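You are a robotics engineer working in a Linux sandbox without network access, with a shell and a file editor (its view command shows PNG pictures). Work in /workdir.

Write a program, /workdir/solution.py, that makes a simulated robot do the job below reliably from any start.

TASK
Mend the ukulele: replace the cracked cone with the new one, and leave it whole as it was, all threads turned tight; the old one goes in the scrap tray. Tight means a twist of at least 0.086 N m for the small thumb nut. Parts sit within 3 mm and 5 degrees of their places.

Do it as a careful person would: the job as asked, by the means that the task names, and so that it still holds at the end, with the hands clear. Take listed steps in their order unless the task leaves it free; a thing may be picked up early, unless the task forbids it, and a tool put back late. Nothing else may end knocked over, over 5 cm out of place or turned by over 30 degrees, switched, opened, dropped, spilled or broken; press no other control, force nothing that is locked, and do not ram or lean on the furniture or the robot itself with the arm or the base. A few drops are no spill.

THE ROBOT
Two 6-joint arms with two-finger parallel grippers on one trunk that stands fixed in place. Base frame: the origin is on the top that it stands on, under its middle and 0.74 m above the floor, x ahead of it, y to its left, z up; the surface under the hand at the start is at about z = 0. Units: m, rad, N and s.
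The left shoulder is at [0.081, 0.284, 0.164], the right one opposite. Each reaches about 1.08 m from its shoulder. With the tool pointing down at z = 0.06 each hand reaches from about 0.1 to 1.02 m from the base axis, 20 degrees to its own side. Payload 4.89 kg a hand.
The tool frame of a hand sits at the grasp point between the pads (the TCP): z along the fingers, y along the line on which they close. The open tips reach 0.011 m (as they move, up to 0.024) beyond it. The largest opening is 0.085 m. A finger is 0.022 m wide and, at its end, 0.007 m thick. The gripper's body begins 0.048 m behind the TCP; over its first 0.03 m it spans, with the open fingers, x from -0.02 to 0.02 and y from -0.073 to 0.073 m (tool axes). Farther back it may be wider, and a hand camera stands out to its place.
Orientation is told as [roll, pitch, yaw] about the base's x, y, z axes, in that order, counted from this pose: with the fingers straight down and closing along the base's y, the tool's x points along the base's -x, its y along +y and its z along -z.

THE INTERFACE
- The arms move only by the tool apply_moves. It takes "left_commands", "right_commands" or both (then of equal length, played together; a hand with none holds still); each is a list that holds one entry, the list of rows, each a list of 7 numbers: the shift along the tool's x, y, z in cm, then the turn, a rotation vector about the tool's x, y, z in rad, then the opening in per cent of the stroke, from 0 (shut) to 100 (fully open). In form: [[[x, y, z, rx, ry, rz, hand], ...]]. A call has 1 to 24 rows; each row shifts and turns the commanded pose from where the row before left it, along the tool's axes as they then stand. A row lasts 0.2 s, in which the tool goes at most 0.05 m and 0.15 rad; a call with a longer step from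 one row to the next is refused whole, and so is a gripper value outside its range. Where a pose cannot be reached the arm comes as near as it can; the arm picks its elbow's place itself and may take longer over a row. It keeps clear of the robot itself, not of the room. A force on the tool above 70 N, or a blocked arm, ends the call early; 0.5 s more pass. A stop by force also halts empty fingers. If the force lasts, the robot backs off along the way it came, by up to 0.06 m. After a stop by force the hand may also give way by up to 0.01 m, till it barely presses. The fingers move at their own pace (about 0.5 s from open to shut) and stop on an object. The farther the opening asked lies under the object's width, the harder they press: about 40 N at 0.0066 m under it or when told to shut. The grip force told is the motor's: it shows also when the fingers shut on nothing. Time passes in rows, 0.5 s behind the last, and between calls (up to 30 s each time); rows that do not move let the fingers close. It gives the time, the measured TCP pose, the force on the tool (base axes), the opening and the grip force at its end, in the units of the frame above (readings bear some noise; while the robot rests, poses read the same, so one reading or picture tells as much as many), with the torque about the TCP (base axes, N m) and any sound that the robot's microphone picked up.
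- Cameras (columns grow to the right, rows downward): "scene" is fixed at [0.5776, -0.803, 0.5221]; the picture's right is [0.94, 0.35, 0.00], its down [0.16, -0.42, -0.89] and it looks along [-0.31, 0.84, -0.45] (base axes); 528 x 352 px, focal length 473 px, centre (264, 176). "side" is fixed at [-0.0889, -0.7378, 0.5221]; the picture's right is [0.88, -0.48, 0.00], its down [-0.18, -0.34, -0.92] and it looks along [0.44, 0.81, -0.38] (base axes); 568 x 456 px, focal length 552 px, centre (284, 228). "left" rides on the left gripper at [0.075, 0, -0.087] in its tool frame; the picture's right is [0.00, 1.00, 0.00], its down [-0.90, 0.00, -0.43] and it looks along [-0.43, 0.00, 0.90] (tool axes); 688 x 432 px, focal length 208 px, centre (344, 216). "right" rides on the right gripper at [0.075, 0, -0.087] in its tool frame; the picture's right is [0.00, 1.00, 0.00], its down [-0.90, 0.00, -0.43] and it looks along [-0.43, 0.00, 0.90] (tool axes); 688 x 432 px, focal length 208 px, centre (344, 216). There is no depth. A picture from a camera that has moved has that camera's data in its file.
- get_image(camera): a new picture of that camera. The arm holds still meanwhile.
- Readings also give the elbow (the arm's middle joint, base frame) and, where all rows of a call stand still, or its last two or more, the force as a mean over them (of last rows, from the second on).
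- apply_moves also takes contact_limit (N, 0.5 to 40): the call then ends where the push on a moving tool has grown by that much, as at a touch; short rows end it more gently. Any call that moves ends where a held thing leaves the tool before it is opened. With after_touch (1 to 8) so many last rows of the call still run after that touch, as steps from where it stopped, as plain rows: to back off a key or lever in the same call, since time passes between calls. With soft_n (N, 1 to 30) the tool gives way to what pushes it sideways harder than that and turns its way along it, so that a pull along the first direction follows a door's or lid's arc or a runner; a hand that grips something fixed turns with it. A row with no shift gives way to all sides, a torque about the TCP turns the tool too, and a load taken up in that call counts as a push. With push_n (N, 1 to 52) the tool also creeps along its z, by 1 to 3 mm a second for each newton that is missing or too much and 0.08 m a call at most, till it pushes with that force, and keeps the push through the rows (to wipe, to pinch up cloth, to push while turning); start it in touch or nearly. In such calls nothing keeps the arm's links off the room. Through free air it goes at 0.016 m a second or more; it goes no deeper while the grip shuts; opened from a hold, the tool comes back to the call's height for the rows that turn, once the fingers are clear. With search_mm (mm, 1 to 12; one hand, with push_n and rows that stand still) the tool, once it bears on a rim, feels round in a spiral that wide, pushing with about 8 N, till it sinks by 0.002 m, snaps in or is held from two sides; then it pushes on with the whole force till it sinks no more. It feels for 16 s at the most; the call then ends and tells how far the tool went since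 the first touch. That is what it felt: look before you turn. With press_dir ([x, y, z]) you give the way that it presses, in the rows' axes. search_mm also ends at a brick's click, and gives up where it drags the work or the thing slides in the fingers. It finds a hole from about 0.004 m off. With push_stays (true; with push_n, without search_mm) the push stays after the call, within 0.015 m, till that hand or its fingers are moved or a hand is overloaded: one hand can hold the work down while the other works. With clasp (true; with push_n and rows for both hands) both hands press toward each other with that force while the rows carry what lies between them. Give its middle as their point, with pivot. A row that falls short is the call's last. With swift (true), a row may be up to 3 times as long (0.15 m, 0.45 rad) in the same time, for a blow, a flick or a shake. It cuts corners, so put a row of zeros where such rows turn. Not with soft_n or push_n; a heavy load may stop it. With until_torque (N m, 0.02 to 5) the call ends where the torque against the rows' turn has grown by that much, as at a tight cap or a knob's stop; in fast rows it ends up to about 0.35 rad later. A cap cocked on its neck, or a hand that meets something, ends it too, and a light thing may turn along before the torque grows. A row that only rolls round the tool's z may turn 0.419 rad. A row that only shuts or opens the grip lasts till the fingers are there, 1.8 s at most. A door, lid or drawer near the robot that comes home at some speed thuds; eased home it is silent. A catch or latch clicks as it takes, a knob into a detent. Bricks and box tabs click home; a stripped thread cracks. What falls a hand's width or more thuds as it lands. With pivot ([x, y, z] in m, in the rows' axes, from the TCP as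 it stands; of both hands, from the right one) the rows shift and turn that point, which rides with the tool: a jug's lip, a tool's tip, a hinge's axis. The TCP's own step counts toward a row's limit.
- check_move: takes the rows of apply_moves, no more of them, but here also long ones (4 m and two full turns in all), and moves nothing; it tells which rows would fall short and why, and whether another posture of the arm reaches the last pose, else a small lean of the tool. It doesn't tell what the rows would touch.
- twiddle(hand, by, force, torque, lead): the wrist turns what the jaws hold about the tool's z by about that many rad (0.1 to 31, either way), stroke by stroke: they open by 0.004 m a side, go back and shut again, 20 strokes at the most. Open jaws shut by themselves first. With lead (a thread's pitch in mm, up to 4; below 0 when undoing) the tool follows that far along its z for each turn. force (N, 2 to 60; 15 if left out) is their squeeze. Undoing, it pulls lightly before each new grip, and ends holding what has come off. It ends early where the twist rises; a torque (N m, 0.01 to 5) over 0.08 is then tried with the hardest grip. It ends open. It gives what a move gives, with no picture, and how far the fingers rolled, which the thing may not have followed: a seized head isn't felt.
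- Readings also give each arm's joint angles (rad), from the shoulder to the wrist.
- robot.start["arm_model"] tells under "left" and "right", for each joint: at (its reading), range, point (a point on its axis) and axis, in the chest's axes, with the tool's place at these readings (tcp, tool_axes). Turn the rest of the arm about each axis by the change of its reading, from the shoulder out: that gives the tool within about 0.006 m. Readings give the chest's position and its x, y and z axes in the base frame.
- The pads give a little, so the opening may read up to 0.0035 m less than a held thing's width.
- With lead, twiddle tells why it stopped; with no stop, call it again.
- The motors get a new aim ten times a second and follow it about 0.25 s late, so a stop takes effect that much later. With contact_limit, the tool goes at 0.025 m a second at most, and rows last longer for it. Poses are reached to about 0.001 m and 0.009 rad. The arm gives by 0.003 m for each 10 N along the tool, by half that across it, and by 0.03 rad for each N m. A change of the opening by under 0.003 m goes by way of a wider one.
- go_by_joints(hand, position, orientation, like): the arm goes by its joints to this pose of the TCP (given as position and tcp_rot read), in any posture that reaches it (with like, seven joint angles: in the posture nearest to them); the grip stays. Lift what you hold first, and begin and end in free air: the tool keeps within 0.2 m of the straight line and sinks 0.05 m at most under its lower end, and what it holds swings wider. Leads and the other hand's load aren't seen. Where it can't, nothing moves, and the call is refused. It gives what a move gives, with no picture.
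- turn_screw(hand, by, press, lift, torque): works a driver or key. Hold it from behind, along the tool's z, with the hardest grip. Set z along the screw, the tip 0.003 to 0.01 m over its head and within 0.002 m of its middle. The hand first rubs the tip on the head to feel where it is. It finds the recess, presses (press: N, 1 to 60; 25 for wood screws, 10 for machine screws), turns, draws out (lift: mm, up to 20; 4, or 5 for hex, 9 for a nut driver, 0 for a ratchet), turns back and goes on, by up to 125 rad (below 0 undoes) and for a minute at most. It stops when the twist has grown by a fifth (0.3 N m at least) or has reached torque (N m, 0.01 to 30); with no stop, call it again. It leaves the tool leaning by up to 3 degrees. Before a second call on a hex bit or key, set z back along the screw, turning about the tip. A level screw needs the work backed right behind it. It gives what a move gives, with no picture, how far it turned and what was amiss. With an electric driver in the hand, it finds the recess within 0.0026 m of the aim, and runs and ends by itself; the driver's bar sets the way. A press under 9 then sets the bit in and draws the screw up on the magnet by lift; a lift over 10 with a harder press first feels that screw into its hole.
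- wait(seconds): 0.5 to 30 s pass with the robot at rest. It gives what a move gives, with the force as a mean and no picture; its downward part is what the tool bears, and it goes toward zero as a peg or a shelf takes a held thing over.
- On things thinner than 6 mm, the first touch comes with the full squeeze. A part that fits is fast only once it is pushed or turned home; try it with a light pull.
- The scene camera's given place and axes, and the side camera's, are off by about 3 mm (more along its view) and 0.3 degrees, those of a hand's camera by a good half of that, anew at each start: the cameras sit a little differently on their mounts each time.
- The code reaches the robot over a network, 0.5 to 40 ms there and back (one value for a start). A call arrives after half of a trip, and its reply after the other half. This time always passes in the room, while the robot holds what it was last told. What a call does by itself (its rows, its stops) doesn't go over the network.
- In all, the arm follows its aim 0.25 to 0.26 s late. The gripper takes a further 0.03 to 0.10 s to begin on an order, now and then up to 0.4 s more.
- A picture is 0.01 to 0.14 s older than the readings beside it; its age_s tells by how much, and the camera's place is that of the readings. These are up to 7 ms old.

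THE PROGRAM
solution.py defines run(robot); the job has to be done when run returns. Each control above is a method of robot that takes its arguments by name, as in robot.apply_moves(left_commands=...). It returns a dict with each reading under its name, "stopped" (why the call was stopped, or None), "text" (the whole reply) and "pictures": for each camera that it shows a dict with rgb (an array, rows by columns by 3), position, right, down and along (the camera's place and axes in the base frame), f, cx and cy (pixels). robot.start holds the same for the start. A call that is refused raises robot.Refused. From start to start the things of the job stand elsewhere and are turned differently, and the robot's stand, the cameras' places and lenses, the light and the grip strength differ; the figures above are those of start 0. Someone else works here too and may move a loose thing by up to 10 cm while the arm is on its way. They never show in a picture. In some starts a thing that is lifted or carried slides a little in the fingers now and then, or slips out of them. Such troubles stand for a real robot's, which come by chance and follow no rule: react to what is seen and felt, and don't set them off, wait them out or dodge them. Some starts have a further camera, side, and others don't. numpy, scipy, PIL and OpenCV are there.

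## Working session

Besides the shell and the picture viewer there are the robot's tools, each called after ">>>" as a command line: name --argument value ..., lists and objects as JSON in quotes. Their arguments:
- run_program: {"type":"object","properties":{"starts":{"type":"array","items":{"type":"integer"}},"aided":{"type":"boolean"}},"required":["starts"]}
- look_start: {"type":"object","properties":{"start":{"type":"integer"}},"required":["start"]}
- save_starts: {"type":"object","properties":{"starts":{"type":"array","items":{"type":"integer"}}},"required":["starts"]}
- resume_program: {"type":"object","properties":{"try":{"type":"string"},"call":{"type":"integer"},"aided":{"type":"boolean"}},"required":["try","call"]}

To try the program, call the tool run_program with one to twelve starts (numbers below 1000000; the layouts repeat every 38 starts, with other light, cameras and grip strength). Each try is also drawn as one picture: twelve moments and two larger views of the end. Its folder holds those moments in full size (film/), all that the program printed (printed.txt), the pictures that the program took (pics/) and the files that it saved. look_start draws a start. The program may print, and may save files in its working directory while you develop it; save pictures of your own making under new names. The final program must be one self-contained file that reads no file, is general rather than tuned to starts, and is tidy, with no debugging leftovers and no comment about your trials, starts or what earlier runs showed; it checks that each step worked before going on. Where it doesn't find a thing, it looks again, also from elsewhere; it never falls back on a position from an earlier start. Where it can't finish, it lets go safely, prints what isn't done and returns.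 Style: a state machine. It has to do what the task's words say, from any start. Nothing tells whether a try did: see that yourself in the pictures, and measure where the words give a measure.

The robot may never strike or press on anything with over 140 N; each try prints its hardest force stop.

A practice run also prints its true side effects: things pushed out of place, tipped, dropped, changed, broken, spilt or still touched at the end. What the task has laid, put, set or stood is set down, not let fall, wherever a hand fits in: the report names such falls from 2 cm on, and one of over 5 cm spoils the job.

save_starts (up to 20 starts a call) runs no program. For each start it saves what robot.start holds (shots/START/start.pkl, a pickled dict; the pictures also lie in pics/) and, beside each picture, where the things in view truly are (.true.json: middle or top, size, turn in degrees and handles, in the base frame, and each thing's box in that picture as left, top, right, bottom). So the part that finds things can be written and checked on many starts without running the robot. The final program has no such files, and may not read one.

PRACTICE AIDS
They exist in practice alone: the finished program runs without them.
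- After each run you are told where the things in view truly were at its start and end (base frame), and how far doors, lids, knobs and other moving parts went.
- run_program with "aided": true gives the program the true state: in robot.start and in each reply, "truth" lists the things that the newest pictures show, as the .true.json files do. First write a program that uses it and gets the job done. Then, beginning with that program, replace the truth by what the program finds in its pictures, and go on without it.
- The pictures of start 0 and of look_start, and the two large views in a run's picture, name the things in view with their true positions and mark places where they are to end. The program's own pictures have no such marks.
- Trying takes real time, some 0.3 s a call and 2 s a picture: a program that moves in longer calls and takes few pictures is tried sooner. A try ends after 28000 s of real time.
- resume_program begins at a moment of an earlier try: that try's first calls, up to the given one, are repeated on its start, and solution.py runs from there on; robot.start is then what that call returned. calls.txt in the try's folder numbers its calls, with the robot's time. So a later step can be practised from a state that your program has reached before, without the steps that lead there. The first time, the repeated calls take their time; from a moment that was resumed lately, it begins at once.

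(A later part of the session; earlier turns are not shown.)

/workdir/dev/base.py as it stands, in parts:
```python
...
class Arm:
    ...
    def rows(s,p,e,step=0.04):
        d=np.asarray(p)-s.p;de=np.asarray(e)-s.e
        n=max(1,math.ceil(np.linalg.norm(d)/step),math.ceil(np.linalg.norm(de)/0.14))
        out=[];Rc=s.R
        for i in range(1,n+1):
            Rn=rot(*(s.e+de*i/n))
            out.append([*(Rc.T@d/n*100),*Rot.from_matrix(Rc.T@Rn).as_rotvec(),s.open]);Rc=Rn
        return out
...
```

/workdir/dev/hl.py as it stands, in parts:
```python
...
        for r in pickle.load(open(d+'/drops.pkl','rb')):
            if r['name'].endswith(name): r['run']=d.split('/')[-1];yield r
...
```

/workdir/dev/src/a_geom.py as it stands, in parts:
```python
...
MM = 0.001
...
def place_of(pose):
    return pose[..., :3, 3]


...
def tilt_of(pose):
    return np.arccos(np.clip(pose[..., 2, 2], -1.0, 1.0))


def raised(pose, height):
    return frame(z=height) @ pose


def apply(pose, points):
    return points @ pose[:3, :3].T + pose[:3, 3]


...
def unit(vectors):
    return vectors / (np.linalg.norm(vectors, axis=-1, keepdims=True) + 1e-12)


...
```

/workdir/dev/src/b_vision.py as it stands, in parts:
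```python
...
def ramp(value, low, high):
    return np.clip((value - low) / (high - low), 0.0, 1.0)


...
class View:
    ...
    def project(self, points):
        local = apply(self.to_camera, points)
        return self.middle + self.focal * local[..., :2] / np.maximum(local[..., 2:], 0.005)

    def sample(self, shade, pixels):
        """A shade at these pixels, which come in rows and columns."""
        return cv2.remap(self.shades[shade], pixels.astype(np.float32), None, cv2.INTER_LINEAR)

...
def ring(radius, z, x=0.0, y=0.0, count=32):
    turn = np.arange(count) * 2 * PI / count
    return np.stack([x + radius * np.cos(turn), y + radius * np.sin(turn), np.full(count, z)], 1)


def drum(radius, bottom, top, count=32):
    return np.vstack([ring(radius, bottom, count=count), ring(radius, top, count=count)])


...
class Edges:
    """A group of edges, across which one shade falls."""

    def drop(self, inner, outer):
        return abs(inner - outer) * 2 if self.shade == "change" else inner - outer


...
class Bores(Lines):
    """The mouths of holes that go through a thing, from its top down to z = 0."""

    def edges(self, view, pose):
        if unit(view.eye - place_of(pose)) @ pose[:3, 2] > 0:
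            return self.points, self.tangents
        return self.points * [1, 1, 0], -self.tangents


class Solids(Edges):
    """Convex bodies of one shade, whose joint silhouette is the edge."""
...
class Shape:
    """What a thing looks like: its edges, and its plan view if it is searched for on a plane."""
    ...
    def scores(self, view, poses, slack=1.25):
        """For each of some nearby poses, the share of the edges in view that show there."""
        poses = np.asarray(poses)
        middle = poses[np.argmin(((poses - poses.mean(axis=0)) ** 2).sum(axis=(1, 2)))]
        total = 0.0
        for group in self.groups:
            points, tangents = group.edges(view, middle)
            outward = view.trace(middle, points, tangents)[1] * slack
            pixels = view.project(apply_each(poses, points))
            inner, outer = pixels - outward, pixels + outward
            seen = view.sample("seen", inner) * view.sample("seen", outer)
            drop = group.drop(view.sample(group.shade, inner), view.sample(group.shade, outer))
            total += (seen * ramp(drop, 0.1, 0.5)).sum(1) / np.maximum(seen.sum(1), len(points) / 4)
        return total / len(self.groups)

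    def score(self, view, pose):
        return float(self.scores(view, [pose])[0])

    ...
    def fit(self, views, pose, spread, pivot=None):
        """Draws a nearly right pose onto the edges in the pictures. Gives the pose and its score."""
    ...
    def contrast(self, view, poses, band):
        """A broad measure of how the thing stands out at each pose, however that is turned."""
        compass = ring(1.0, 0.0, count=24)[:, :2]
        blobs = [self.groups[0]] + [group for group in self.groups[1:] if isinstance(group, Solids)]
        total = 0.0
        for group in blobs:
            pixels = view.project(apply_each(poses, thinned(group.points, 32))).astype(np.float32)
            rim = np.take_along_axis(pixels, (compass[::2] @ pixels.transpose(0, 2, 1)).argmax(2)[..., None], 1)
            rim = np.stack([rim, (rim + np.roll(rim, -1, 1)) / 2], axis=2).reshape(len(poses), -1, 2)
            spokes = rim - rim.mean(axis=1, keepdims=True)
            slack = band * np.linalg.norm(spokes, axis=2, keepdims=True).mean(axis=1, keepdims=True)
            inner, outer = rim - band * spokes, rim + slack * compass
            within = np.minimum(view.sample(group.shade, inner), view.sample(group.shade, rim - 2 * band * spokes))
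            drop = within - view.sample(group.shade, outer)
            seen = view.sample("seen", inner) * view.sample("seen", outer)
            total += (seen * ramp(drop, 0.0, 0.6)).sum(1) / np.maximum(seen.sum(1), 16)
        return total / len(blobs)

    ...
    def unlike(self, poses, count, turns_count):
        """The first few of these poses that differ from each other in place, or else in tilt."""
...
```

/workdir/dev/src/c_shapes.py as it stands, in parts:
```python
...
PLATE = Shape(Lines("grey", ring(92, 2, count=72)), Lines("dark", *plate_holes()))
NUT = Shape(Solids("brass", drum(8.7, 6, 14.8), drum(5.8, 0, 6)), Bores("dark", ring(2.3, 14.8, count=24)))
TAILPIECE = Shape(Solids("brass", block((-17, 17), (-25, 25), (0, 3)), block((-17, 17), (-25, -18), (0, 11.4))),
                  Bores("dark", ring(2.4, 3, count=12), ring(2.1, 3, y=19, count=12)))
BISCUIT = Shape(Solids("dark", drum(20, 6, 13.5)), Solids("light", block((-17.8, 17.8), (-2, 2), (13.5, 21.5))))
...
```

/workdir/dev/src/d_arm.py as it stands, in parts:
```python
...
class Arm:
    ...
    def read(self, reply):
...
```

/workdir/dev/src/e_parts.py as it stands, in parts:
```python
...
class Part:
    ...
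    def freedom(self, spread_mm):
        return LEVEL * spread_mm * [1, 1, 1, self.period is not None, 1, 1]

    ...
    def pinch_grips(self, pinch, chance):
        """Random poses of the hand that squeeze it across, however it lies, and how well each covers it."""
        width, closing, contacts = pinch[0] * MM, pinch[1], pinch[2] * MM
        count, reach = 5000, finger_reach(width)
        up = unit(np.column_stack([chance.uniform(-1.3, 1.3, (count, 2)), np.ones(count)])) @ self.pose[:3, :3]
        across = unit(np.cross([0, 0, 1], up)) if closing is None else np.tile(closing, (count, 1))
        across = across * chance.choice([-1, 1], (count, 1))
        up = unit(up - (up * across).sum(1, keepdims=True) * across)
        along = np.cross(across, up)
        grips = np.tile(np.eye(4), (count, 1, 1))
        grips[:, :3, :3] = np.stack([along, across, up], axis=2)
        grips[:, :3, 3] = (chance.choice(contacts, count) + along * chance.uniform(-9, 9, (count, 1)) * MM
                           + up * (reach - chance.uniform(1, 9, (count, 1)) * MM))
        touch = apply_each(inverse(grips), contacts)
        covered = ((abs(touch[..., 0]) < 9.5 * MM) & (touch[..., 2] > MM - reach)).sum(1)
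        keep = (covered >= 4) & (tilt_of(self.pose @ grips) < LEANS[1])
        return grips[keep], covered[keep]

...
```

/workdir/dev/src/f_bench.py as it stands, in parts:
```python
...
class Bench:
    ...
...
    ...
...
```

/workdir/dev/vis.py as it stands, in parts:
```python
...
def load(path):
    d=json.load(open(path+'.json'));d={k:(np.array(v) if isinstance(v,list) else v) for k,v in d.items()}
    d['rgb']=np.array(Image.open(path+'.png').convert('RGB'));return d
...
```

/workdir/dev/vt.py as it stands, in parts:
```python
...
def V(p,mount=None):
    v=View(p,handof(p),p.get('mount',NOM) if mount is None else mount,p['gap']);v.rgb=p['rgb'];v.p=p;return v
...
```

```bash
                pose, score = BODY.find_near([view], guess, LEVEL * 9)
                if score > 0.45:
                    return pose
        raise Trouble("the ukulele was not found")

    def calibrate(self):
        arm, views = self.arm, []
        body = self.find_body() if self.body is None else self.body
        arm.open_to(Arm.STROKE)
        for x, y, z, yaw, pitch in ((20, 0, 100, 0, 0.5), (10, 80, 67, 0, 0), (10, -110, 67, 0, 0),
                                    (0, -120, 67, -PI / 2, 0), (0, -50, 107, PI / 2, 0.35), (0, 40, 67, PI / 2, 0)):
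            arm.move(frame(*place_of(body @ frame_mm(x, y, z)), yaw, pitch))
            views.append(arm.look())
        mount, body, score = calibrate(views, BODY, BODY.find_near(views[:1], body, LEVEL * 9)[0], arm.mount)
        if score < 0.45:
            raise Trouble("the hand camera could not be calibrated")
        arm.mount, arm.calibrated = mount, True
        self.note_body(body)

    def note_body(self, body):
        """Notes where the ukulele lies. The parts on it move with it."""
        for part in self.parts:
            if self.body is None and part is not self.new_cone:
                part.pose = body @ part.seat
            elif part.pose is not None and self.on_body(part.pose):
                part.pose = body @ inverse(self.body) @ part.pose
        self.body = body

    def on_body(self, pose):
        x, y, _ = place_of(inverse(self.body) @ pose) / MM
        return cv2.pointPolygonTest(body_outline()[:, :2].astype(np.float32), (x, y), False) > 0

    def past_load(self, view):
        return view.without(apply(view.hand @ self.load.held, self.load.shape.points)) if self.load else view

    def follow_body(self, view):
        """The ukulele lies loose in its cradle, so it is measured anew before each step."""
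        view = self.past_load(view)
        for spread in (4, 12):
            pose, score = BODY.find_near([view], self.body, LEVEL * spread * [1, 1, 1, 0.5, 1, 1])
            if score > 0.45:
                return self.note_body(pose)
        if self.load:
            raise Trouble("the ukulele is not where it was")
        self.use(self.left)
        self.note_body(self.find_body())
        raise Trouble("the ukulele has been moved")

    def find_tray(self, views):
        for view in views:
            for guess in TRAY.spots(view, place_of(view.hand), 0.45, 0.0, np.arange(12) * PI / 24, 2):
                pose, score = TRAY.find_near([view], guess, LEVEL * 8)
                if score > 0.45:
                    return pose
        raise Trouble("the scrap tray was not found")

    def spot_new_cone(self):
        """Where the new cone lies flat on the table, or None."""
        self.use(self.left)
        taken = [part.pose for part in (self.plate, self.old_cone)]
        for view in self.overviews():
            fits = [BRIGHT_CONE.find_near([view], guess, self.new_cone.freedom(8))
                    for guess in BRIGHT_CONE.spots(view, place_of(view.hand), 0.45, 0.0, [0.0], 5)
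                    if guess[1, 3] > self.body[1, 3] and all(apart(guess, other) > 0.1 for other in taken)]
            pose, score = max(fits, key=lambda fit: fit[1], default=(None, 0.0))
            if score > 0.55:
                return pose
        return None

    def clear_of_foot(self, part, pose):
        """The nearest pose at which a part can be lifted past the left arm's shoulder."""
        away = place_of(pose)[:2] - self.left.foot
        return frame(*unit(away) * max(0.0, part.shape.size + 0.125 - np.linalg.norm(away))) @ pose

    def free_place(self, radius):
        """A bare place on the table, on the left of the ukulele, that the left hand reaches."""
        self.use(self.left)
        nearest = place_of(self.body)[:2] + [0.0, 0.23]
        grid = grid_round(nearest, 0.5, 5 * MM)
        reach = np.linalg.norm(grid - self.left.foot, axis=2)
        kept = np.linalg.norm(grid - place_of(self.clear_of_foot(self.new_cone, self.new_cone.pose))[:2], axis=2)
        bare = np.zeros(grid.shape[:2], np.uint8)
        for number, view in enumerate(self.overviews()):
            bare |= view.flatten("wood", grid, 0.0) * view.flatten("seen", grid, 0.0) > 0.5
            whole = cv2.morphologyEx(bare, cv2.MORPH_CLOSE, np.ones((3, 3)))
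            room = np.minimum(cv2.distanceTransform(whole, cv2.DIST_L2, 5) * 5 * MM, kept - CONE.size) - radius
            merit = np.minimum(room, 0.04) - 0.06 * np.linalg.norm(grid - nearest, axis=2)
            merit[(room < 0.012) | (reach < 0.28) | (reach > 0.7) | (grid[..., 1] < nearest[1])] = -1
            if number >= 2 and merit.max() > -1:
                return frame(*grid[np.unravel_index(merit.argmax(), merit.shape)], 0.0, angles_of(self.body)[0])
        raise Trouble("there is no free place on the table")

    # ---- the parts

    def room_for(self, relief, hands, width):
        """By how much the hand clears the relief at these poses, from open till shut on this width."""
        sunk = finger_reach(width) - finger_reach(width + ELBOW_ROOM)
        return relief.clearance(hands, hand_bulk(width + ELBOW_ROOM) - [0, 0, sunk])

    def true_grips(self, part, pose):
        """A part's true grips that have room, the handiest first."""
        arm = self.arm
        hands = part.true_grips(pose, arm.easy_yaw)
        room = self.room_for(self.relief(part), hands, part.width)
        yaws = np.array([angles_of(hand)[0] for hand in hands])
        merit = np.minimum(room / MM, 0.0) - 0.5 * abs(wrap(yaws - arm.easy_yaw)) - 0.1 * abs(wrap(yaws - arm.mid_yaw))
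        return [hands[at] for at in np.argsort(-merit) if room[at] > -2.5 * MM and tilt_of(hands[at]) < LEANS[1]]

    def inspect(self, part, least=0.6):
        """Looks at a part's place from close above. Gives its pose if it stands there."""
        self.use_arm_for(part.pose)
        hands = self.true_grips(part, part.pose) or [frame(*place_of(part.pose @ part.grasp), self.arm.easy_yaw)]
        self.arm.open_to(part.width + 0.03)
        self.go_to(raised(hands[0], max(0.032, part.headroom + 0.02)))
        view = self.arm.look()
        if self.on_body(part.pose):
            self.follow_body(view)
        pose, score = part.shape.find_near([view], part.pose, part.freedom(9), counts=13)
        return pose if score > least else None

    def likely_poses(self, part, views, centre, half):
        """The poses within a square at which a part may lie, by the pictures and by what bears it."""
        relief = self.relief(part)
        floor, roof = relief.grown(-3 * MM), relief.grown(3 * MM)
        bulk = np.vstack([part.bulk[:100], thinned(part.shape.points, 30)])
        count = int(np.clip(80 * (half / part.shape.size) ** 2, 4000, 40000))
        values = np.zeros((count, 6))
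        values[:, :2] = centre[:2] + self.chance.uniform(-half, half, (count, 2))
        values[:, 4:] = self.chance.normal(0, 0.25, (count, 2))
        poses = frames(values) @ frame(yaw=angles_of(self.body)[0])
        if part.small:
            poses[:, :3, :3] = Rotation.from_quat(self.chance.normal(size=(count, 4))).as_matrix()
        poses = poses @ inverse(part.shape.centre)
        poses[:, 2, 3] -= floor.clearance(poses, bulk)

        def doubt(some):
            sunk, afloat = -floor.clearance(some, bulk), roof.clearance(some, bulk)
            return 0.3 * ramp(sunk, 1.5 * MM, 5 * MM + 0.1 * part.shape.size) + 0.15 * ramp(afloat, MM, 5 * MM)

        return part.shape.hunt(views, poses, doubt, part.small), doubt

    def resolve(self, part, views, near):
        """The pose of a part that lies about here, however it lies, and its score."""
        shape = part.shape
        poses, doubt = self.likely_poses(part, views, near, 0.6 * shape.size + 5 * MM)
        spread = [3 * MM] * 3 + [0.15 * (part.period is not None), 0.15, 0.15]
        fits = []
        for pose in shape.unlike(poses, 30 if part.small else 4, True):
            for again in (False, True):
                if again and part is self.plate:
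                    pose = shape.scan(views, pose, [0, 0, 0, PI / 4, 0, 0], counts=91)
                pose, score = shape.fit(views, pose, spread, pose @ shape.centre)
            fits.append((pose, score - doubt(pose[None])[0]))
        pose, score = max(fits, key=lambda fit: fit[1], default=(None, 0.0))
        if pose is None or tilt_of(pose) > 2.5 * MM / shape.size + 0.03:
            return pose, score
        upright = frame(*place_of(pose @ shape.centre), angles_of(pose)[0]) @ inverse(shape.centre)
        levels = np.array([0.0, 4 * MM, TOP_HEIGHT, TOP_HEIGHT + 2 * MM, TOP_HEIGHT + part.seat[2, 3]])
        rises = levels - upright[2, 3]
        rise = rises[abs(rises).argmin()]
        level, level_score = shape.fit(views, raised(upright, rise * (abs(rise) < 2.5 * MM)), part.freedom(3))
        return (level, level_score) if level_score > score - 0.1 else (pose, score)

    def search(self, part):
        """Looks round the place where a part was last, then all over the table."""
        for half in (0.16, 0.4):
            if half < 0.2:
                centre = place_of(part.pose)
                views = self.views_round(np.array([*centre[:2], TOP_HEIGHT]), 0.13)
            else:
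                self.use(self.left)
                centre, views = place_of(self.body), list(self.overviews())
            if not views:
                continue
            for guess in part.shape.unlike(self.likely_poses(part, views, centre, half)[0], 3, False):
                last, part.pose = part.pose, guess
                near = place_of(guess @ part.shape.centre)
                close = self.views_round(near, 0.05 + 0.5 * part.shape.size)
                pose, score = self.resolve(part, close, near) if len(close) > 1 else (None, 0.0)
                if score > 0.4:
                    return pose
                part.pose = last
        raise Trouble(f"the {part.name} was not found")

    def find(self, part):
        """Finds a part: standing where it was left, else wherever it has got to."""
        pose = None if part.astray or tilt_of(part.pose) > 0.01 else self.inspect(part)
        if pose is None and part is self.new_cone and not part.astray and not self.on_body(part.pose):
            moved = self.spot_new_cone()
            if moved is not None:
                part.pose = moved
                pose = self.inspect(part)
        part.pose = self.search(part) if pose is None else pose
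        part.astray = False
E
cat > dev/src/g_hands.py <<'E'


# ---------------------------------------------------------------- handling parts

class Workshop(Bench):
    """Picks, carries and places the parts."""

    SPARE = frame_mm(-54, -154)     # a free place on the ukulele's top, for standing a part up

    def __init__(self, robot):
        super().__init__(robot)
        self.width = 0.0            # of the load between the pads
        self.pinched = False        # whether the load has to be stood up and taken anew

    def pinch_grips(self, part):
        """Grips and their widths by which a part that has fallen over can be stood up, the best first."""
        relief, rated = self.relief(part), []
        for pinch in part.pinches:
            width = pinch[0] * MM
            grips, covered = part.pinch_grips(pinch, self.chance)
            hands, helds = part.pose @ grips, inverse(grips)
            room = np.minimum(*(self.room_for(relief, hands @ frame(z=back), width) for back in (0.0, 0.015)))
            snug = self.room_for(relief.grown(2 * MM), hands, width) < 0
            pitches, tilts = part.righting(helds)
            stood = frames(pitches[:, None] * [0, 0, 0, 0, 1, 0])
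            fall = Relief().clearance(stood @ helds, part.bulk[:200]) - self.room_for(Relief(), stood, width)
            merit = (0.25 * np.minimum(room / MM, 2.5) + 0.08 * np.minimum(covered, 9) - 0.4 * snug
                     - 0.5 * tilt_of(hands) - 0.4 * abs(pitches) - 1.5 * tilts - 0.15 * np.maximum(fall / MM + 1, 0))
            rated += [(value, hand, width) for value, hand in zip(merit[room > 0], hands[room > 0])]
        return [(hand, width) for _, hand, width in sorted(rated, key=lambda entry: -entry[0])]

    def choose_grip(self, part):
        """A grip for a part where it lies, its width, and whether it is only a pinch."""
        for hand in self.true_grips(part, part.pose)[:8]:
            if self.arm.reaches(hand):
                return hand, part.width, False
        for hand, width in self.pinch_grips(part)[:200:5]:
            if self.arm.reaches(hand):
                return hand, width, True
        raise Trouble(f"the fingers have no room at the {part.name}")

    def pick(self, part):
        """Takes hold of a part that has just been found."""
        self.use_arm_for(part.pose)
        arm = self.arm
        hand, width, self.pinched = self.choose_grip(part)
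        level = tilt_of(part.pose) < 0.01 and not self.pinched
        arm.open_to(width + ELBOW_ROOM)
        self.go_to(hand @ frame(z=0.016))
        if level:
            seen, score = part.shape.find_near([arm.look()], part.pose, part.freedom(4))
            if score < 0.45 or apart(seen, part.pose) > 3.5 * MM:
                raise Trouble(f"the {part.name} is not where it was seen")
            hand, part.pose = seen @ inverse(part.pose) @ hand, seen
        arm.settle(hand @ frame(z=0.016), 0.7 * MM)
        part.astray = True
        sunk = finger_reach(width) - finger_reach(arm.opening)
        if arm.feel_to(hand, 4.0, 2 * MM):
            if arm.misses(hand)[0] > 2.5 * MM:
                raise Trouble(f"the fingers did not get round the {part.name}")
            hand = hand @ frame(z=(inverse(hand) @ arm.pose)[2, 3] + sunk + MM)
        arm.settle(hand, 0.5 * MM)
        arm.shut()
        if abs(arm.gap - width) > 3.5 * MM or arm.gap < width / 2:
            raise Trouble(f"the fingers missed the {part.name}")
        if level:
            seen, score = part.shape.find_near([arm.look()], part.pose, part.freedom(2))
            held = inverse(arm.pose) @ (seen if score > 0.4 else part.pose)
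        else:
            held = inverse(hand) @ part.pose
        self.take(part, held, width)

    def take(self, part, held, width):
        if part.period is None and not self.pinched:
            held = held @ frame(yaw=-angles_of(held)[0])
        self.load, self.width, part.held, part.astray = part, width, held, False

    def holds(self):
        return self.arm.gap > 0.6 * self.width

    def hand_for(self, pose):
        """The hand's pose that brings the load to this one."""
        part, yaw = self.load, self.arm.easy_yaw
        if part.period == PI:
            yaw += wrap(angles_of(pose @ inverse(part.held))[0] - yaw, PI) + angles_of(part.held)[0]
        return (pose if part.period == 2 * PI else frame(*place_of(pose), yaw)) @ inverse(part.held)

    def carry(self, hand):
        """Takes the load, as low as it can go, to a point over this pose of the hand."""
        arm, part = self.arm, self.load
        start = arm.pose @ part.held
        shift = self.clear_of_foot(part, start) @ inverse(start)
        if np.linalg.norm(place_of(shift)) > 5 * MM:
            arm.rise_to(arm.pose[2, 3] + 8 * MM - start[2, 3], 4 * MM)
            arm.feel_to(shift @ arm.pose, 5.0, 5 * MM)
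        way = self.way_to(hand)
        arm.move(frame(*way[0]), 5 * MM, contact_limit=12)
        arm.follow(way, 5 * MM, contact_limit=6)
        if not self.holds():
            raise Trouble(f"the {part.name} left the fingers")

    def lower(self, hand, headroom):
        """Lowers the load till it bears. Gives the height at which the hand stays over this pose."""
        arm = self.arm
        if not arm.feel_to(raised(hand, headroom), 3.0, 3 * MM):
            arm.settle(raised(hand, headroom))
            if not arm.feel_to(raised(hand, -8 * MM)):
                raise Trouble(f"the {self.load.name} finds no hold")
        if not self.holds():
            raise Trouble(f"the {self.load.name} left the fingers")
        return arm.pose[2, 3] - hand[2, 3]

    def let_go(self, place):
        """Opens the fingers on a load that bears, and notes that it should now be upright at this height."""
        arm, part = self.arm, self.load
        pose = arm.pose @ part.held
        part.pose = frame(*place_of(pose)[:2], place[2, 3], angles_of(pose)[0])
        part.astray = tilt_of(pose) > 0.1
        arm.open_to(self.width + ELBOW_ROOM)
        self.load = None
        arm.back_off(0.025)

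    def set_down(self, place, hand=None):
        hand = self.hand_for(place) if hand is None else hand
        self.carry(raised(hand, 8 * MM))
        if self.lower(hand, 8 * MM) > 12 * MM:
            raise Trouble(f"the place for the {self.load.name} is not free")
        self.let_go(place)

    def stand_up(self):
        """Sets a pinched part down as nearly upright as the hand can bring it."""
        part, place = self.load, self.body @ self.SPARE
        hands = []
        for yaw in np.arange(12) * PI / 6:
            hand = frame(yaw=yaw, pitch=part.righting(part.held)[0])
            centre, foot = place_of(hand @ part.held @ part.shape.centre), apply(hand @ part.held, part.bulk)[:, 2].min()
            hands.append(frame(*place_of(place) - [*centre[:2], foot]) @ hand)
        room = self.room_for(self.relief().grown(4 * MM), np.array(hands), self.width)
        leaning = np.array([hand[0, 2] for hand in hands])
        for at in np.argsort(0.002 * leaning - room):
            if self.arm.reaches(hands[at]):
                return self.set_down(place, hands[at])
        raise Trouble(f"the {part.name} cannot be stood up")

    def seat(self):
        """Lowers the load into its place in the ukulele and keeps hold of it. Tells whether it went in."""
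        arm, part = self.arm, self.load
        self.carry(raised(self.hand_for(self.body @ part.entry), part.headroom))
        for attempt in range(4):
            arm.rise_to(self.hand_for(self.body @ part.entry)[2, 3] + part.headroom + 2 * MM, 5 * MM)
            self.follow_body(arm.look())
            hand = self.hand_for(self.body @ part.entry)
            arm.settle(raised(hand, arm.pose[2, 3] - hand[2, 3]), 0.7 * MM)
            if self.lower(hand, part.headroom) > 1.5 * MM and attempt > 0 and part.search:
                arm.wriggle(part.search)
            if arm.pose[2, 3] - hand[2, 3] < 1.5 * MM and self.holds():
                return True
        return False

    def straddle(self, nut):
        """Puts the open fingers round a nut on its stud."""
        self.use(self.left)
        arm = self.arm

        def grip():
            return frame(*place_of(self.body @ nut.seat @ nut.turning), arm.easy_yaw)

        arm.open_to(nut.width + ELBOW_ROOM)
        self.go_to(raised(grip(), 0.02))
        self.follow_body(arm.look())
        arm.settle(raised(grip(), 0.02), 0.7 * MM)
        if arm.feel_to(grip(), 5.0, 3 * MM) and arm.misses(grip())[0] > 3 * MM:
            raise Trouble(f"the fingers did not get round the {nut.name}")
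        arm.settle(grip())

    def undo(self, nut):
        """Turns a nut off its stud and keeps hold of it."""
        self.straddle(nut)
        if not any("come off" in self.arm.twiddle(-25, 30, 0.3)[0] for _ in range(5)):
            raise Trouble(f"the {nut.name} does not come off")
        self.pinched, nut.threaded, nut.turned = False, False, 0.0
        self.take(nut, inverse(nut.turning), nut.width)

    def drive(self, nut, turn):
        """Turns the nut between the fingers down its thread. Tells whether it has got tight."""
        stopped, turned = self.arm.twiddle(turn, 15, TIGHTENING_TORQUE)
        nut.turned += turned
        self.arm.open_to(nut.width + ELBOW_ROOM)
        self.arm.back_off(0.02)
        return "rose to the torque" in stopped
E
cat > dev/src/h_job.py <<'E'


# ---------------------------------------------------------------- the job

class State(enum.Enum):
    SURVEY = "find the ukulele, the tray and the new cone"
    UNSCREW = "take off the thumb nuts"
    STRIP = "take off the tailpiece, the cover plate and the biscuit bridge"
    SCRAP = "put the cracked cone in the scrap tray"
    REBUILD = "fit the new cone, the biscuit bridge, the cover plate and the tailpiece"
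    SCREW = "fit and tighten the thumb nuts"
    CHECK = "check the ukulele"
    DONE = "done"


class Job(Workshop):
    """The state machine. A state looks whether its next part is where it belongs, and else acts on it."""

    TRIES = 12      # passes for one part

    def __init__(self, robot):
        super().__init__(robot)
        self.tries = 0
        self.bare_place = None      # where the cover plate waits on the table

    def run(self, state=State.SURVEY):
        steps = {State.SURVEY: self.survey, State.UNSCREW: self.unscrew, State.STRIP: self.strip,
                 State.SCRAP: self.scrap, State.REBUILD: self.rebuild, State.SCREW: self.screw,
                 State.CHECK: self.check}
        troubled = False
        while state is not State.DONE and self.tries < self.TRIES:
            self.tries += 1
            try:
                if troubled:
                    self.recover()
                state, troubled = steps[state](), False
            except (Trouble, self.left.robot.Refused) as trouble:
                print(f"While trying to {state.value}: {trouble}.")
                troubled = True
        self.withdraw()
        if state is State.DONE:
            print("The ukulele is mended.")
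        else:
            states = list(State)
            print("Not done: " + "; ".join(rest.value for rest in states[states.index(state):-1]) + ".")

    def finish(self, part):
        part.done, self.tries, self.margin = True, 0, 8 * MM

    def recover(self):
        """Takes stock after a trouble: is the load still there, and are the fingers free?"""
        arm, part = self.arm, self.load
        if part and self.holds():
            self.margin = min(self.margin + 6 * MM, 26 * MM)
            return
        if part:
            self.load, part.astray = None, True
            part.pose = frame(*place_of(arm.pose @ part.held)[:2], 0.0, angles_of(self.body)[0])
            part.pose[2, 3] -= self.relief(part).clearance(part.pose[None], part.bulk)[0]
        elif arm:
            arm.open_to(max(arm.gap + 8 * MM, arm.opening))
        if arm and arm.pose[2, 3] < 0.2:
            arm.back_off(0.03)
            arm.rise_to(TOP_HEIGHT + 0.1, 0.02)

    def withdraw(self):
        """Sets down what the hand may still hold, and takes both hands clear."""
        try:
            if self.load and self.holds():
                self.arm.feel_to(raised(self.arm.pose, -0.2), step=3 * MM)
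                self.let_go(self.arm.pose)
        except (Trouble, self.left.robot.Refused) as trouble:
            print(f"While letting go: {trouble}.")
        for arm in (self.left, self.right):
            try:
                arm.open_to(max(arm.gap + 8 * MM, arm.opening))
                arm.rise_to(HIGH)
            except (Trouble, arm.robot.Refused) as trouble:
                print(f"While taking the hands clear: {trouble}.")

    def fetch(self, part, arrived):
        """Tells whether a part is in the hand with a true grip. If it has arrived it is left alone."""
        if not self.load:
            self.find(part)
            if arrived():
                self.finish(part)
                return False
            self.pick(part)
        if self.pinched:
            self.stand_up()
        return self.load is not None

    def put_aside(self, part):
        if part.small:
            if self.fetch(part, lambda: part.stands_at(self.body @ part.shelf, 6 * MM, 0.3)):
                self.set_down(self.body @ part.shelf)
        else:
            if self.bare_place is None:
                self.bare_place = self.free_place(part.shape.size)
            if self.fetch(part, lambda: part.stands_at(self.bare_place, 0.015)):
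                self.set_down(self.bare_place)

    def survey(self):
        self.use(self.left)
        self.new_cone.pose = self.spot_new_cone()
        if self.new_cone.pose is None:
            raise Trouble("the new cone was not found")
        self.tray = self.find_tray(self.overviews())
        return State.UNSCREW

    def unscrew(self):
        nut = next((nut for nut in self.nuts if not nut.done), None)
        if nut is None:
            return State.STRIP
        if nut.threaded:
            self.undo(nut)
        self.put_aside(nut)
        return State.UNSCREW

    def strip(self):
        part = next((part for part in (self.tailpiece, self.plate, self.biscuit) if not part.done), None)
        if part is None:
            return State.SCRAP
        self.put_aside(part)
        return State.STRIP

    def scrap(self):
        cone = self.old_cone
        if cone.done:
            for part in self.parts:
                part.done = part is cone
            return State.REBUILD
        if self.fetch(cone, lambda: cone.stands_at(raised(self.tray, 4 * MM), 0.03)):
            self.carry(self.hand_for(raised(self.tray, 0.045)))
            pose, score = TRAY.find_near([self.past_load(self.arm.look())], self.tray, LEVEL * 8)
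            if score > 0.4:
                self.tray = pose
                self.set_down(raised(pose, 4 * MM))
            else:
                self.arm.rise_to(0.2, 0.01)
                self.tray = self.find_tray([self.past_load(self.arm.look())])
        return State.SCRAP

    def rebuild(self):
        part = next((part for part in (self.new_cone, self.biscuit, self.plate, self.tailpiece) if not part.done), None)
        if part is None:
            return State.SCREW
        if self.fetch(part, lambda: part.stands_at(self.body @ part.seat, 2.5 * MM, 0.07)):
            seated = self.seat()
            if seated or not part.small:
                self.let_go(self.body @ part.seat)
                part.astray = not seated
            else:
                self.set_down(self.body @ part.shelf)
        return State.REBUILD

    def screw(self):
        nut = next((nut for nut in self.nuts[::-1] if not nut.done), None)
        if nut is None:
            return State.CHECK
        if nut.threaded:
            self.straddle(nut)
            before = nut.turned
            if self.drive(nut, 25) and nut.turned - before < 1.0:
                if nut.turned < nut.TURNS:
                    self.undo(nut)
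                    raise Trouble(f"the {nut.name} jams on its thread")
                self.finish(nut)
        elif self.fetch(nut, lambda: False):
            if self.seat():
                self.load, nut.threaded, nut.pose = None, True, self.body @ nut.seat
                self.drive(nut, 20)
            else:
                self.set_down(self.body @ nut.shelf)
        return State.SCREW

    def check(self):
        for part in (*self.nuts, self.tailpiece, self.plate):
            part.pose = self.body @ part.seat
            pose = self.inspect(part, 0.4)
            if pose is None or apart(pose, self.body @ part.seat) > 3 * MM:
                raise Trouble(f"the {part.name} is not seen in its place")
        return State.DONE


def run(robot):
    Job(robot).run()
E
python - <<'E'
p='/workdir/dev/src/a_geom.py';s=open(p).read()
s=s.replace("from scipy.optimize","from scipy.ndimage import minimum_filter1d\nfrom scipy.optimize");open(p,'w').write(s)
p='/workdir/dev/src/e_parts.py';s=open(p).read()
s=s.replace("LEANS = (","TIGHTENING_TORQUE = 0.2     # N m; well over what counts as tight\nLEANS = (");open(p,'w').write(s)
E
dev/mk.sh
cat > dev/hl.py <<'E'
import time
exec(open('/workdir/dev/vt.py').read())
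def drops(name,pat='013_start*'):
    for d in sorted(glob.glob('/workdir/runs/'+pat)):
        for r in pickle.load(open(d+'/drops.pkl','rb')):
            if r['name'].endswith(name): r['run']=d.split('/')[-1];yield r
def crop(p,c,r,size):
    v=V(p);uv=v.project(np.array(c));h=r*208/np.linalg.norm(apply(v.to_camera,np.array(c)))
    return np.array(Image.fromarray(p['rgb']).crop([int(uv[0]-h),int(uv[1]-h),int(uv[0]+h),int(uv[1]+h)]).resize((size,size),Image.BICUBIC))
class FakeRobot:
    start=pickle.load(open('/workdir/shots/3/start.pkl','rb'))
def fake(body,tray=frame(0.55,0.25)):
    j=Job(FakeRobot());j.note_body(body);j.tray=tray;j.arm=j.left;return j
E
cat > /tmp/r1.py <<'E'
exec(open('/workdir/dev/hl.py').read())
ims=[]
for nm in sys.argv[1:]:
  for i,r in enumerate(drops(nm)):
    t=r['truth'];c=np.array(t['centre']);rg=np.random.default_rng(i);j=fake(r['body'])
    part=next(p for p in j.parts if p.name==r['name'])
    for q in j.nuts+([] if nm=='nut' else [j.tailpiece])+([j.plate] if nm in('plate','bridge') else []):
        if q is not part: q.pose=None
    vs=[V(P(r['run'],n)) for n in range(r['first']+1,r['last']+1)];t0=time.time()
    g=part.shape.unlike(j.likely_poses(part,vs,place_of(r['at'])+[.03,.03,0],0.16)[0],3,False);t1=time.time()
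    far=[int(np.linalg.norm(place_of(x@part.shape.centre)-c)*1000) for x in g]
    T,s=j.resolve(part,vs,c+rg.uniform(-.004,.004,3));t2=time.time()
    part.pose=T;tg=j.true_grips(part,T);pg=j.pinch_grips(part) if not tg else []
    x=''
    if pg:
        h,w=pg[0];pi_,re=part.righting(inverse(h)@T);x='pinch n%d w%d lean%.0f put%.0f left%.0f room%.1f'%(len(pg),w*1000,np.degrees(tilt_of(h)),np.degrees(pi_),np.degrees(re),j.room_for(j.relief(part),h[None],w)[0]*1000)
    print(nm,i,'t%d'%t['tilt'],'got t%.0f'%np.degrees(tilt_of(T)),'d',((place_of(T@part.shape.centre)-c)*1000).round(0),'s%.2f'%s,'wide',far,'true' if tg else x or 'NONE','%.0f %.0f %.0fs'%(t1-t0,t2-t1,time.time()-t2))
E
python /tmp/r1.py nut tailpiece bridge plate
```

```text
1567 solution.py
nut 0 t90 got t106 d [-2.  2. -0.] s0.51 wide [72, 111, 1] pinch n92 w18 lean3 put52 left51 room3.5 2 4 0s
nut 1 t90 got t139 d [ 1. -0.  1.] s0.51 wide [2, 114, 123] NONE 2 4 0s
nut 2 t41 got t34 d [ 0. -0. -1.] s0.69 wide [0, 149, 188] pinch n83 w18 lean5 put-29 left0 room2.4 2 6 1s
nut 3 t0 got t0 d [-1. -0. -1.] s0.86 wide [1, 108, 86] true 3 5 0s
nut 4 t90 got t126 d [-1.  0.  0.] s0.58 wide [0, 17, 101] pinch n71 w18 lean44 put-39 left43 room2.6 3 7 1s
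nut 5 t90 got t88 d [ 1. -0. -0.] s0.60 wide [0, 208, 201] pinch n108 w18 lean7 put52 left30 room2.5 3 6 1s
nut 6 t90 got t91 d [ 1.  0. -0.] s0.43 wide [83, 0, 104] pinch n46 w18 lean11 put-39 left49 room1.9 3 6 1s
nut 7 t6 got t0 d [-1.  0. -1.] s0.78 wide [122, 3, 77] true 2 6 0s
nut 8 t90 got t88 d [-0.  0. -1.] s0.62 wide [0, 200, 191] pinch n81 w18 lean3 put52 left36 room4.1 3 4 1s
nut 9 t0 got t0 d [ 0.  0. -1.] s0.83 wide [2, 96, 79] true 2 5 0s
nut 10 t90 got t90 d [ 0.  0. -0.] s0.60 wide [1, 75, 115] pinch n94 w18 lean7 put52 left37 room1.8 3 6 1s
nut 11 t90 got t53 d [ 1.  0. -0.] s0.48 wide [77, 105, 2] pinch n169 w18 lean45 put8 left0 room2.9 3 6 1s
nut 12 t0 got t0 d [-0. -0. -3.] s0.59 wide [1, 73, 81] true 3 6 0s
nut 13 t0 got t0 d [-0.  0. -1.] s0.85 wide [1, 188, 176] true 3 4 0s
nut 14 t0 got t0 d [ 1.  0. -1.] s0.86 wide [77, 1, 125] true 2 4 0s
nut 15 t0 got t0 d [ 0. -0. -1.] s0.73 wide [135, 2, 87] true 2 4 0s
nut 16 t52 got t52 d [ 0. -0. -0.] s0.87 wide [0, 157, 168] pinch n60 w18 lean7 put46 left0 room2.4 2 4 0s
nut 17 t0 got t0 d [-0. -0. -1.] s0.81 wide [3, 92, 100] true 2 4 0s
nut 18 t0 got t0 d [-1. -0. -1.] s0.53 wide [2, 30, 110] true 3 7 0s
nut 19 t0 got t0 d [ 0.  0. -1.] s0.83 wide [65, 2, 124] true 3 5 0s
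nut 20 t90 got t89 d [ 0.  0. -0.] s0.61 wide [122, 1, 72] pinch n15 w18 lean14 put-39 left48 room1.0 3 6 1s
nut 21 t90 got t0 d [ 1.  1. -2.] s0.75 wide [0, 145, 146] true 3 5 0s
tailpiece 0 t0 got t0 d [ 0.  0. -0.] s0.86 wide [6, 133, 59] true 2 6 0s
tailpiece 1 t61 got t61 d [-0. -1. -1.] s0.51 wide [6, 119, 89] NONE 2 7 1s
tailpiece 2 t0 got t0 d [ 0. -0. -0.] s0.81 wide [7, 59, 84] true 2 6 0s
tailpiece 3 t12 got t12 d [ 0.  0. -0.] s0.88 wide [1, 87, 156] true 2 5 0s
tailpiece 4 t0 got t0 d [-0.  0. -0.] s0.96 wide [4, 62, 130] true 2 6 0s
tailpiece 5 t168 got t168 d [0. 0. 0.] s0.97 wide [5, 192, 220] pinch n43 w34 lean1 put52 left117 room1.9 2 7 1s
bridge 0 t34 got t35 d [-1.  2.  2.] s0.86 wide [4, 68, 109] true 3 7 0s
bridge 1 t18 got t19 d [-1.  0.  3.] s0.89 wide [3, 62, 38] pinch n3 w40 lean4 put16 left0 room2.7 3 7 1s
bridge 2 t71 got t72 d [1. 3. 0.] s0.80 wide [2, 68, 118] pinch n11 w40 lean27 put45 left0 room1.3 3 7 1s
bridge 3 t60 got t60 d [-1.  2.  2.] s0.78 wide [3, 105, 33] pinch n35 w40 lean20 put52 left12 room3.8 3 7 1s
bridge 4 t18 got t19 d [-0. -1.  3.] s0.96 wide [5, 66, 40] true 3 6 0s
bridge 5 t72 got t73 d [2. 3. 0.] s0.71 wide [4, 163, 109] pinch n14 w40 lean18 put-39 left25 room2.3 3 7 1s
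plate 0 t25 got t25 d [ -2.  -5. -10.] s0.64 wide [6] true 2 3 0s
plate 1 t13 got t13 d [  2.   0. -11.] s0.83 wide [10] true 2 3 0s
plate 2 t21 got t21 d [ -2.  -4. -11.] s0.73 wide [14, 213] true 2 3 0s
plate 3 t22 got t22 d [ -2.  -4. -10.] s0.63 wide [13] true 2 3 0s
plate 4 t29 got t29 d [  1.  -6. -10.] s0.81 wide [11] true 2 3 0s
plate 5 t33 got t33 d [-1. -6. -9.] s0.64 wide [11, 179] true 2 3 0s
```

```bash
cd /workdir; cat > /tmp/r2.py <<'E'
exec(open('/workdir/dev/hl.py').read())
SIL=Shape(NUT.groups[0]);CH=Shape(Solids("change", drum(8.9, 6, 14.9), drum(5.9, 0, 6)));HO=Shape(NUT.groups[1]);BOTH=Shape(SIL.groups[0],CH.groups[0])
K=ring(8.8,10.5,count=36);K=np.vstack([K+[0,0,-2],K+[0,0,2]])*MM;N=unit(K*[1,1,0])
def knurl(v,T):
    P_=apply(T,K);f=(unit(v.eye-P_)*(N@T[:3,:3].T)).sum(1);w=ramp(f,0.3,0.6)
    px=v.project(P_);al=unit(v.project(apply(T,K+[0,0,1e-4]))-px);g=v.sample('grain',px[None])[0]
    a=g[:,0]*(al[:,1]**2-al[:,0]**2)-g[:,1]*2*al[:,0]*al[:,1];return (w*a).sum(),w.sum()
out=[]
for i,r in enumerate(drops('nut')):
    t=r['truth'];c=np.array(t['centre']);rg=np.random.default_rng(i);j=fake(r['body'])
    part=next(p for p in j.parts if p.name==r['name'])
    for q in j.nuts:
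        if q is not part: q.pose=None
    vs=[V(P(r['run'],n)) for n in range(r['first']+1,r['last']+1)]
    poses,doubt=j.likely_poses(part,vs,c+rg.uniform(-.004,.004,3),0.012);rows=[]
    U=NUT.unlike(poses,30,True)
    for T in U:
        for k in range(2): T,_=BOTH.fit(vs,T,[3*MM]*3+[0,.15,.15],T@NUT.centre)
        kn=np.array([knurl(v,T) for v in vs]).sum(0);face=np.array([abs(unit(v.eye-place_of(T))@T[:3,2]) for v in vs]);h=np.array([HO.score(v,T) for v in vs])
        rows.append([np.degrees(tilt_of(T)),np.mean([SIL.score(v,T) for v in vs]),np.mean([CH.score(v,T) for v in vs]),h.mean(),(h*ramp(face,.5,.7)).mean(),kn[0]/max(kn[1],40),doubt(T[None])[0],np.linalg.norm(place_of(T@NUT.centre)-c)*1000])
    out.append((t['tilt'],np.array(rows)))
pickle.dump(out,open('/tmp/r2.pkl','wb'))
E
python /tmp/r2.py; cat > /tmp/r3.py <<'E'
import pickle,numpy as np
out=pickle.load(open('/tmp/r2.pkl','rb'));print([len(a) for t,a in out])
for w in ([1,0,0,0,0,-1],[1,0,.3,0,0,-1],[.5,.5,0,0,0,-1],[.5,.5,.2,0,0,-1],[.5,.5,0,.15,0,-1],[1,0,.3,0,.3,-1],[.5,.5,.2,0,.3,-1],[.5,.5,0,.25,.3,-1],[.5,.5,0,.4,.5,-1]):
    m=[]
    for t,a in out:
        s=a[:,1:7]@w;ok=(abs(a[:,0]-t)<13)&(a[:,7]<3.5)
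        m.append((s[ok].max() if ok.any() else 0)-s[abs(a[:,0]-t)>20].max())
    print(w,(np.array(m)*100).round().astype(int).tolist())
E
python /tmp/r3.py
```

```text
[30, 27, 29, 23, 24, 21, 30, 30, 17, 21, 24, 29, 30, 19, 25, 28, 26, 27, 30, 25, 24, 20]
[1, 0, 0, 0, 0, -1] [0, 7, 4, 13, 5, 11, 4, -1, 13, 3, 24, -1, -13, 2, 1, 5, 12, 0, -1, -2, 13, 12]
[1, 0, 0.3, 0, 0, -1] [-6, 3, 9, 34, 10, 6, 7, 20, 15, 23, 19, -3, -1, 12, 23, 19, 22, 27, 10, 21, 23, 20]
[0.5, 0.5, 0, 0, 0, -1] [5, 6, 3, 15, 5, 11, 9, 1, 15, 7, 16, 4, -9, 7, 4, 4, 7, 4, 0, 2, 11, 11]
[0.5, 0.5, 0.2, 0, 0, -1] [2, 3, 6, 29, 8, 9, 10, 15, 15, 20, 14, -1, -2, 11, 19, 13, 17, 23, 8, 18, 18, 16]
[0.5, 0.5, 0, 0.15, 0, -1] [2, 3, 2, 29, 3, 5, 7, 12, 11, 17, 10, 0, -4, 10, 15, 11, 10, 18, 6, 14, 10, 10]
[1, 0, 0.3, 0, 0.3, -1] [-2, 21, 4, 21, 25, 21, 23, 14, 29, 27, 41, 12, -7, 21, 28, 9, 13, 10, -5, 26, 34, 32]
[0.5, 0.5, 0.2, 0, 0.3, -1] [6, 20, -1, 16, 18, 27, 26, 8, 29, 23, 32, 15, -2, 20, 20, 8, 9, 10, -4, 23, 28, 29]
[0.5, 0.5, 0, 0.25, 0.3, -1] [6, 18, -3, 26, 14, 18, 22, 18, 21, 27, 28, 13, 0, 21, 28, 15, 1, 20, 6, 27, 18, 23]
[0.5, 0.5, 0, 0.4, 0.5, -1] [7, 23, -9, 31, 17, 20, 29, 22, 25, 40, 32, 20, 6, 30, 42, 18, -5, 22, 5, 35, 19, 31]
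```

```bash
cd /workdir; python - <<'E'
p='dev/src/b_vision.py';s=open(p).read()
s=s.replace('''    """A group of edges, across which one shade falls."""

''','''    """A group of edges across which one shade falls. The shade "change" may also rise."""

    weight = 1.0

''')
s=s.replace('''    """The mouths of holes that go through a thing, from its top down to z = 0."""

''','''    """The mouths of holes that go through a thing, from its top down to z = 0."""

    def __init__(self, *loops, weight=1.0):
        super().__init__("dark", *loops)
        self.weight = weight

''')
s=s.replace('''            total += (seen * ramp(drop, 0.1, 0.5)).sum(1) / np.maximum(seen.sum(1), len(points) / 4)
        return total / len(self.groups)''','''            total += group.weight * (seen * ramp(drop, 0.1, 0.5)).sum(1) / np.maximum(seen.sum(1), len(points) / 4)
        return total / sum(group.weight for group in self.groups)''')
s=s.replace('''        blobs = [self.groups[0]] + [group for group in self.groups[1:] if isinstance(group, Solids)]
''','''        blobs = [group for group in self.groups if isinstance(group, Solids) and group.shade != "change"]
        blobs = blobs or self.groups[:1]
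''')
open(p,'w').write(s)
p='dev/src/c_shapes.py';s=open(p).read()
s=s.replace('''NUT = Shape(Solids("brass", drum(8.7, 6, 14.8), drum(5.8, 0, 6)), Bores("dark", ring(2.3, 14.8, count=24)))
''','''NUT = Shape(Solids("brass", drum(8.7, 6, 14.8), drum(5.8, 0, 6)), Bores(ring(2.3, 14.8, count=24)))
FALLEN_NUT = Shape(NUT.groups[0], Solids("change", drum(8.9, 6, 14.9), drum(5.9, 0, 6)),
                   Bores(ring(2.3, 14.8, count=8), weight=0.4))
''').replace('Bores("dark", ring(2.4, 3, count=12), ring(2.1, 3, y=19, count=12))','Bores(ring(2.4, 3, count=12), ring(2.1, 3, y=19, count=12), weight=0.5)')
open(p,'w').write(s)
p='dev/src/f_bench.py';s=open(p).read()
s=s.replace('''        shape = part.shape
        poses, doubt''','''        shape = FALLEN_NUT if part in self.nuts else part.shape
        poses, doubt''')
s=s.replace('''        level, level_score = shape.fit(views, raised(upright, rise * (abs(rise) < 2.5 * MM)), part.freedom(3))
''','''        level, level_score = part.shape.fit(views, raised(upright, rise * (abs(rise) < 3.5 * MM)), part.freedom(3))
''')
open(p,'w').write(s)
p='dev/src/g_hands.py';s=open(p).read()
s=s.replace("- 0.4 * abs(pitches) - 1.5 * tilts -","- 0.4 * abs(pitches) - 4 * np.maximum(tilts - 0.15, 0)\n                     -")
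open(p,'w').write(s)
p='dev/src/e_parts.py';s=open(p).read()
s=s.replace("count, reach = 5000,","count, reach = 12000,")
open(p,'w').write(s)
s=open('/tmp/r1.py').read()
s=s.replace("    part.pose=T;tg","""    oth=[np.array(x['centre']) for x in P(r['run'],r['first'])['truth'] if 'centre' in x and x['name'] in('small thumb nut','tailpiece')]
    fs=[round(j.resolve(part,vs,place_of(x@part.shape.centre))[1],2) for x,f in zip(g,far) if f>25 and (nm in('plate','bridge') or all(np.linalg.norm(place_of(x)-o)>.03 for o in oth))][:1]
    part.pose=T;tg""").replace("'wide',far,","'false',fs,").replace(",'%.0f %.0f %.0fs'%(t1-t0,t2-t1,time.time()-t2)","").replace("'d',((place_of(T@part.shape.centre)-c)*1000).round(0),","'d%.0f'%(np.linalg.norm(place_of(T@part.shape.centre)-c)*1000),")
open('/tmp/r1.py','w').write(s)
E
python /tmp/r1.py nut > /tmp/o1 & python /tmp/r1.py tailpiece bridge plate > /tmp/o2; wait; cat /tmp/o1 /tmp/o2 | sed 's/np.float64//g'
```

```text
nut 0 t90 got t84 d1 s0.62 false [] pinch n231 w18 lean25 put52 left8 room1.8
nut 1 t90 got t89 d1 s0.65 false [] NONE
nut 2 t41 got t41 d1 s0.71 false [] pinch n185 w18 lean17 put52 left5 room2.5
nut 3 t0 got t0 d1 s0.86 false [] true
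nut 4 t90 got t90 d1 s0.69 false [] pinch n152 w18 lean43 put-39 left8 room2.9
nut 5 t90 got t89 d1 s0.78 false [(0.23)] pinch n234 w18 lean43 put-39 left7 room1.8
nut 6 t90 got t89 d1 s0.63 false [] pinch n106 w18 lean49 put40 left0 room1.9
nut 7 t6 got t0 d1 s0.78 false [] true
nut 8 t90 got t88 d1 s0.78 false [(0.22)] pinch n188 w18 lean4 put52 left33 room2.5
nut 9 t0 got t0 d1 s0.82 false [] true
nut 10 t90 got t90 d1 s0.79 false [] pinch n250 w18 lean46 put-39 left5 room2.8
nut 11 t90 got t77 d0 s0.60 false [] pinch n58 w18 lean50 put27 left0 room0.9
nut 12 t0 got t160 d2 s0.64 false [] pinch n282 w18 lean51 put52 left59 room2.4
nut 13 t0 got t0 d1 s0.85 false [] true
nut 14 t0 got t0 d1 s0.86 false [] true
nut 15 t0 got t0 d1 s0.73 false [] true
nut 16 t52 got t54 d1 s0.86 false [] pinch n144 w18 lean9 put-39 left6 room2.3
nut 17 t0 got t0 d1 s0.81 false [] true
nut 18 t0 got t0 d3 s0.60 false [] true
nut 19 t0 got t0 d1 s0.83 false [] true
nut 20 t90 got t88 d1 s0.76 false [] pinch n29 w18 lean47 put-39 left2 room0.7
nut 21 t90 got t89 d1 s0.81 false [] pinch n20 w18 lean17 put52 left23 room0.8
tailpiece 0 t0 got t0 d0 s0.87 false [] true
tailpiece 1 t61 got t61 d2 s0.57 false [] NONE
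tailpiece 2 t0 got t0 d1 s0.81 false [] true
tailpiece 3 t12 got t12 d0 s0.86 false [] true
tailpiece 4 t0 got t0 d1 s0.95 false [] true
tailpiece 5 t168 got t168 d0 s0.96 false [] pinch n90 w34 lean8 put52 left109 room1.7
bridge 0 t34 got t35 d3 s0.86 false [(0.21)] true
bridge 1 t18 got t19 d3 s0.89 false [(0.35)] pinch n10 w40 lean11 put-9 left0 room3.1
bridge 2 t71 got t72 d3 s0.80 false [(0.29)] pinch n67 w40 lean18 put52 left7 room2.6
bridge 3 t60 got t60 d3 s0.78 false [(0.1)] pinch n113 w40 lean15 put-39 left10 room3.7
bridge 4 t18 got t19 d3 s0.96 false [(0.33)] true
bridge 5 t72 got t73 d3 s0.71 false [(0.13)] pinch n37 w40 lean20 put52 left6 room0.6
plate 0 t25 got t25 d12 s0.64 false [] true
plate 1 t13 got t13 d11 s0.83 false [] true
plate 2 t21 got t21 d12 s0.73 false [(0.2)] true
plate 3 t22 got t22 d11 s0.63 false [] true
plate 4 t29 got t29 d11 s0.81 false [] true
plate 5 t33 got t33 d11 s0.64 false [(0.14)] true
```

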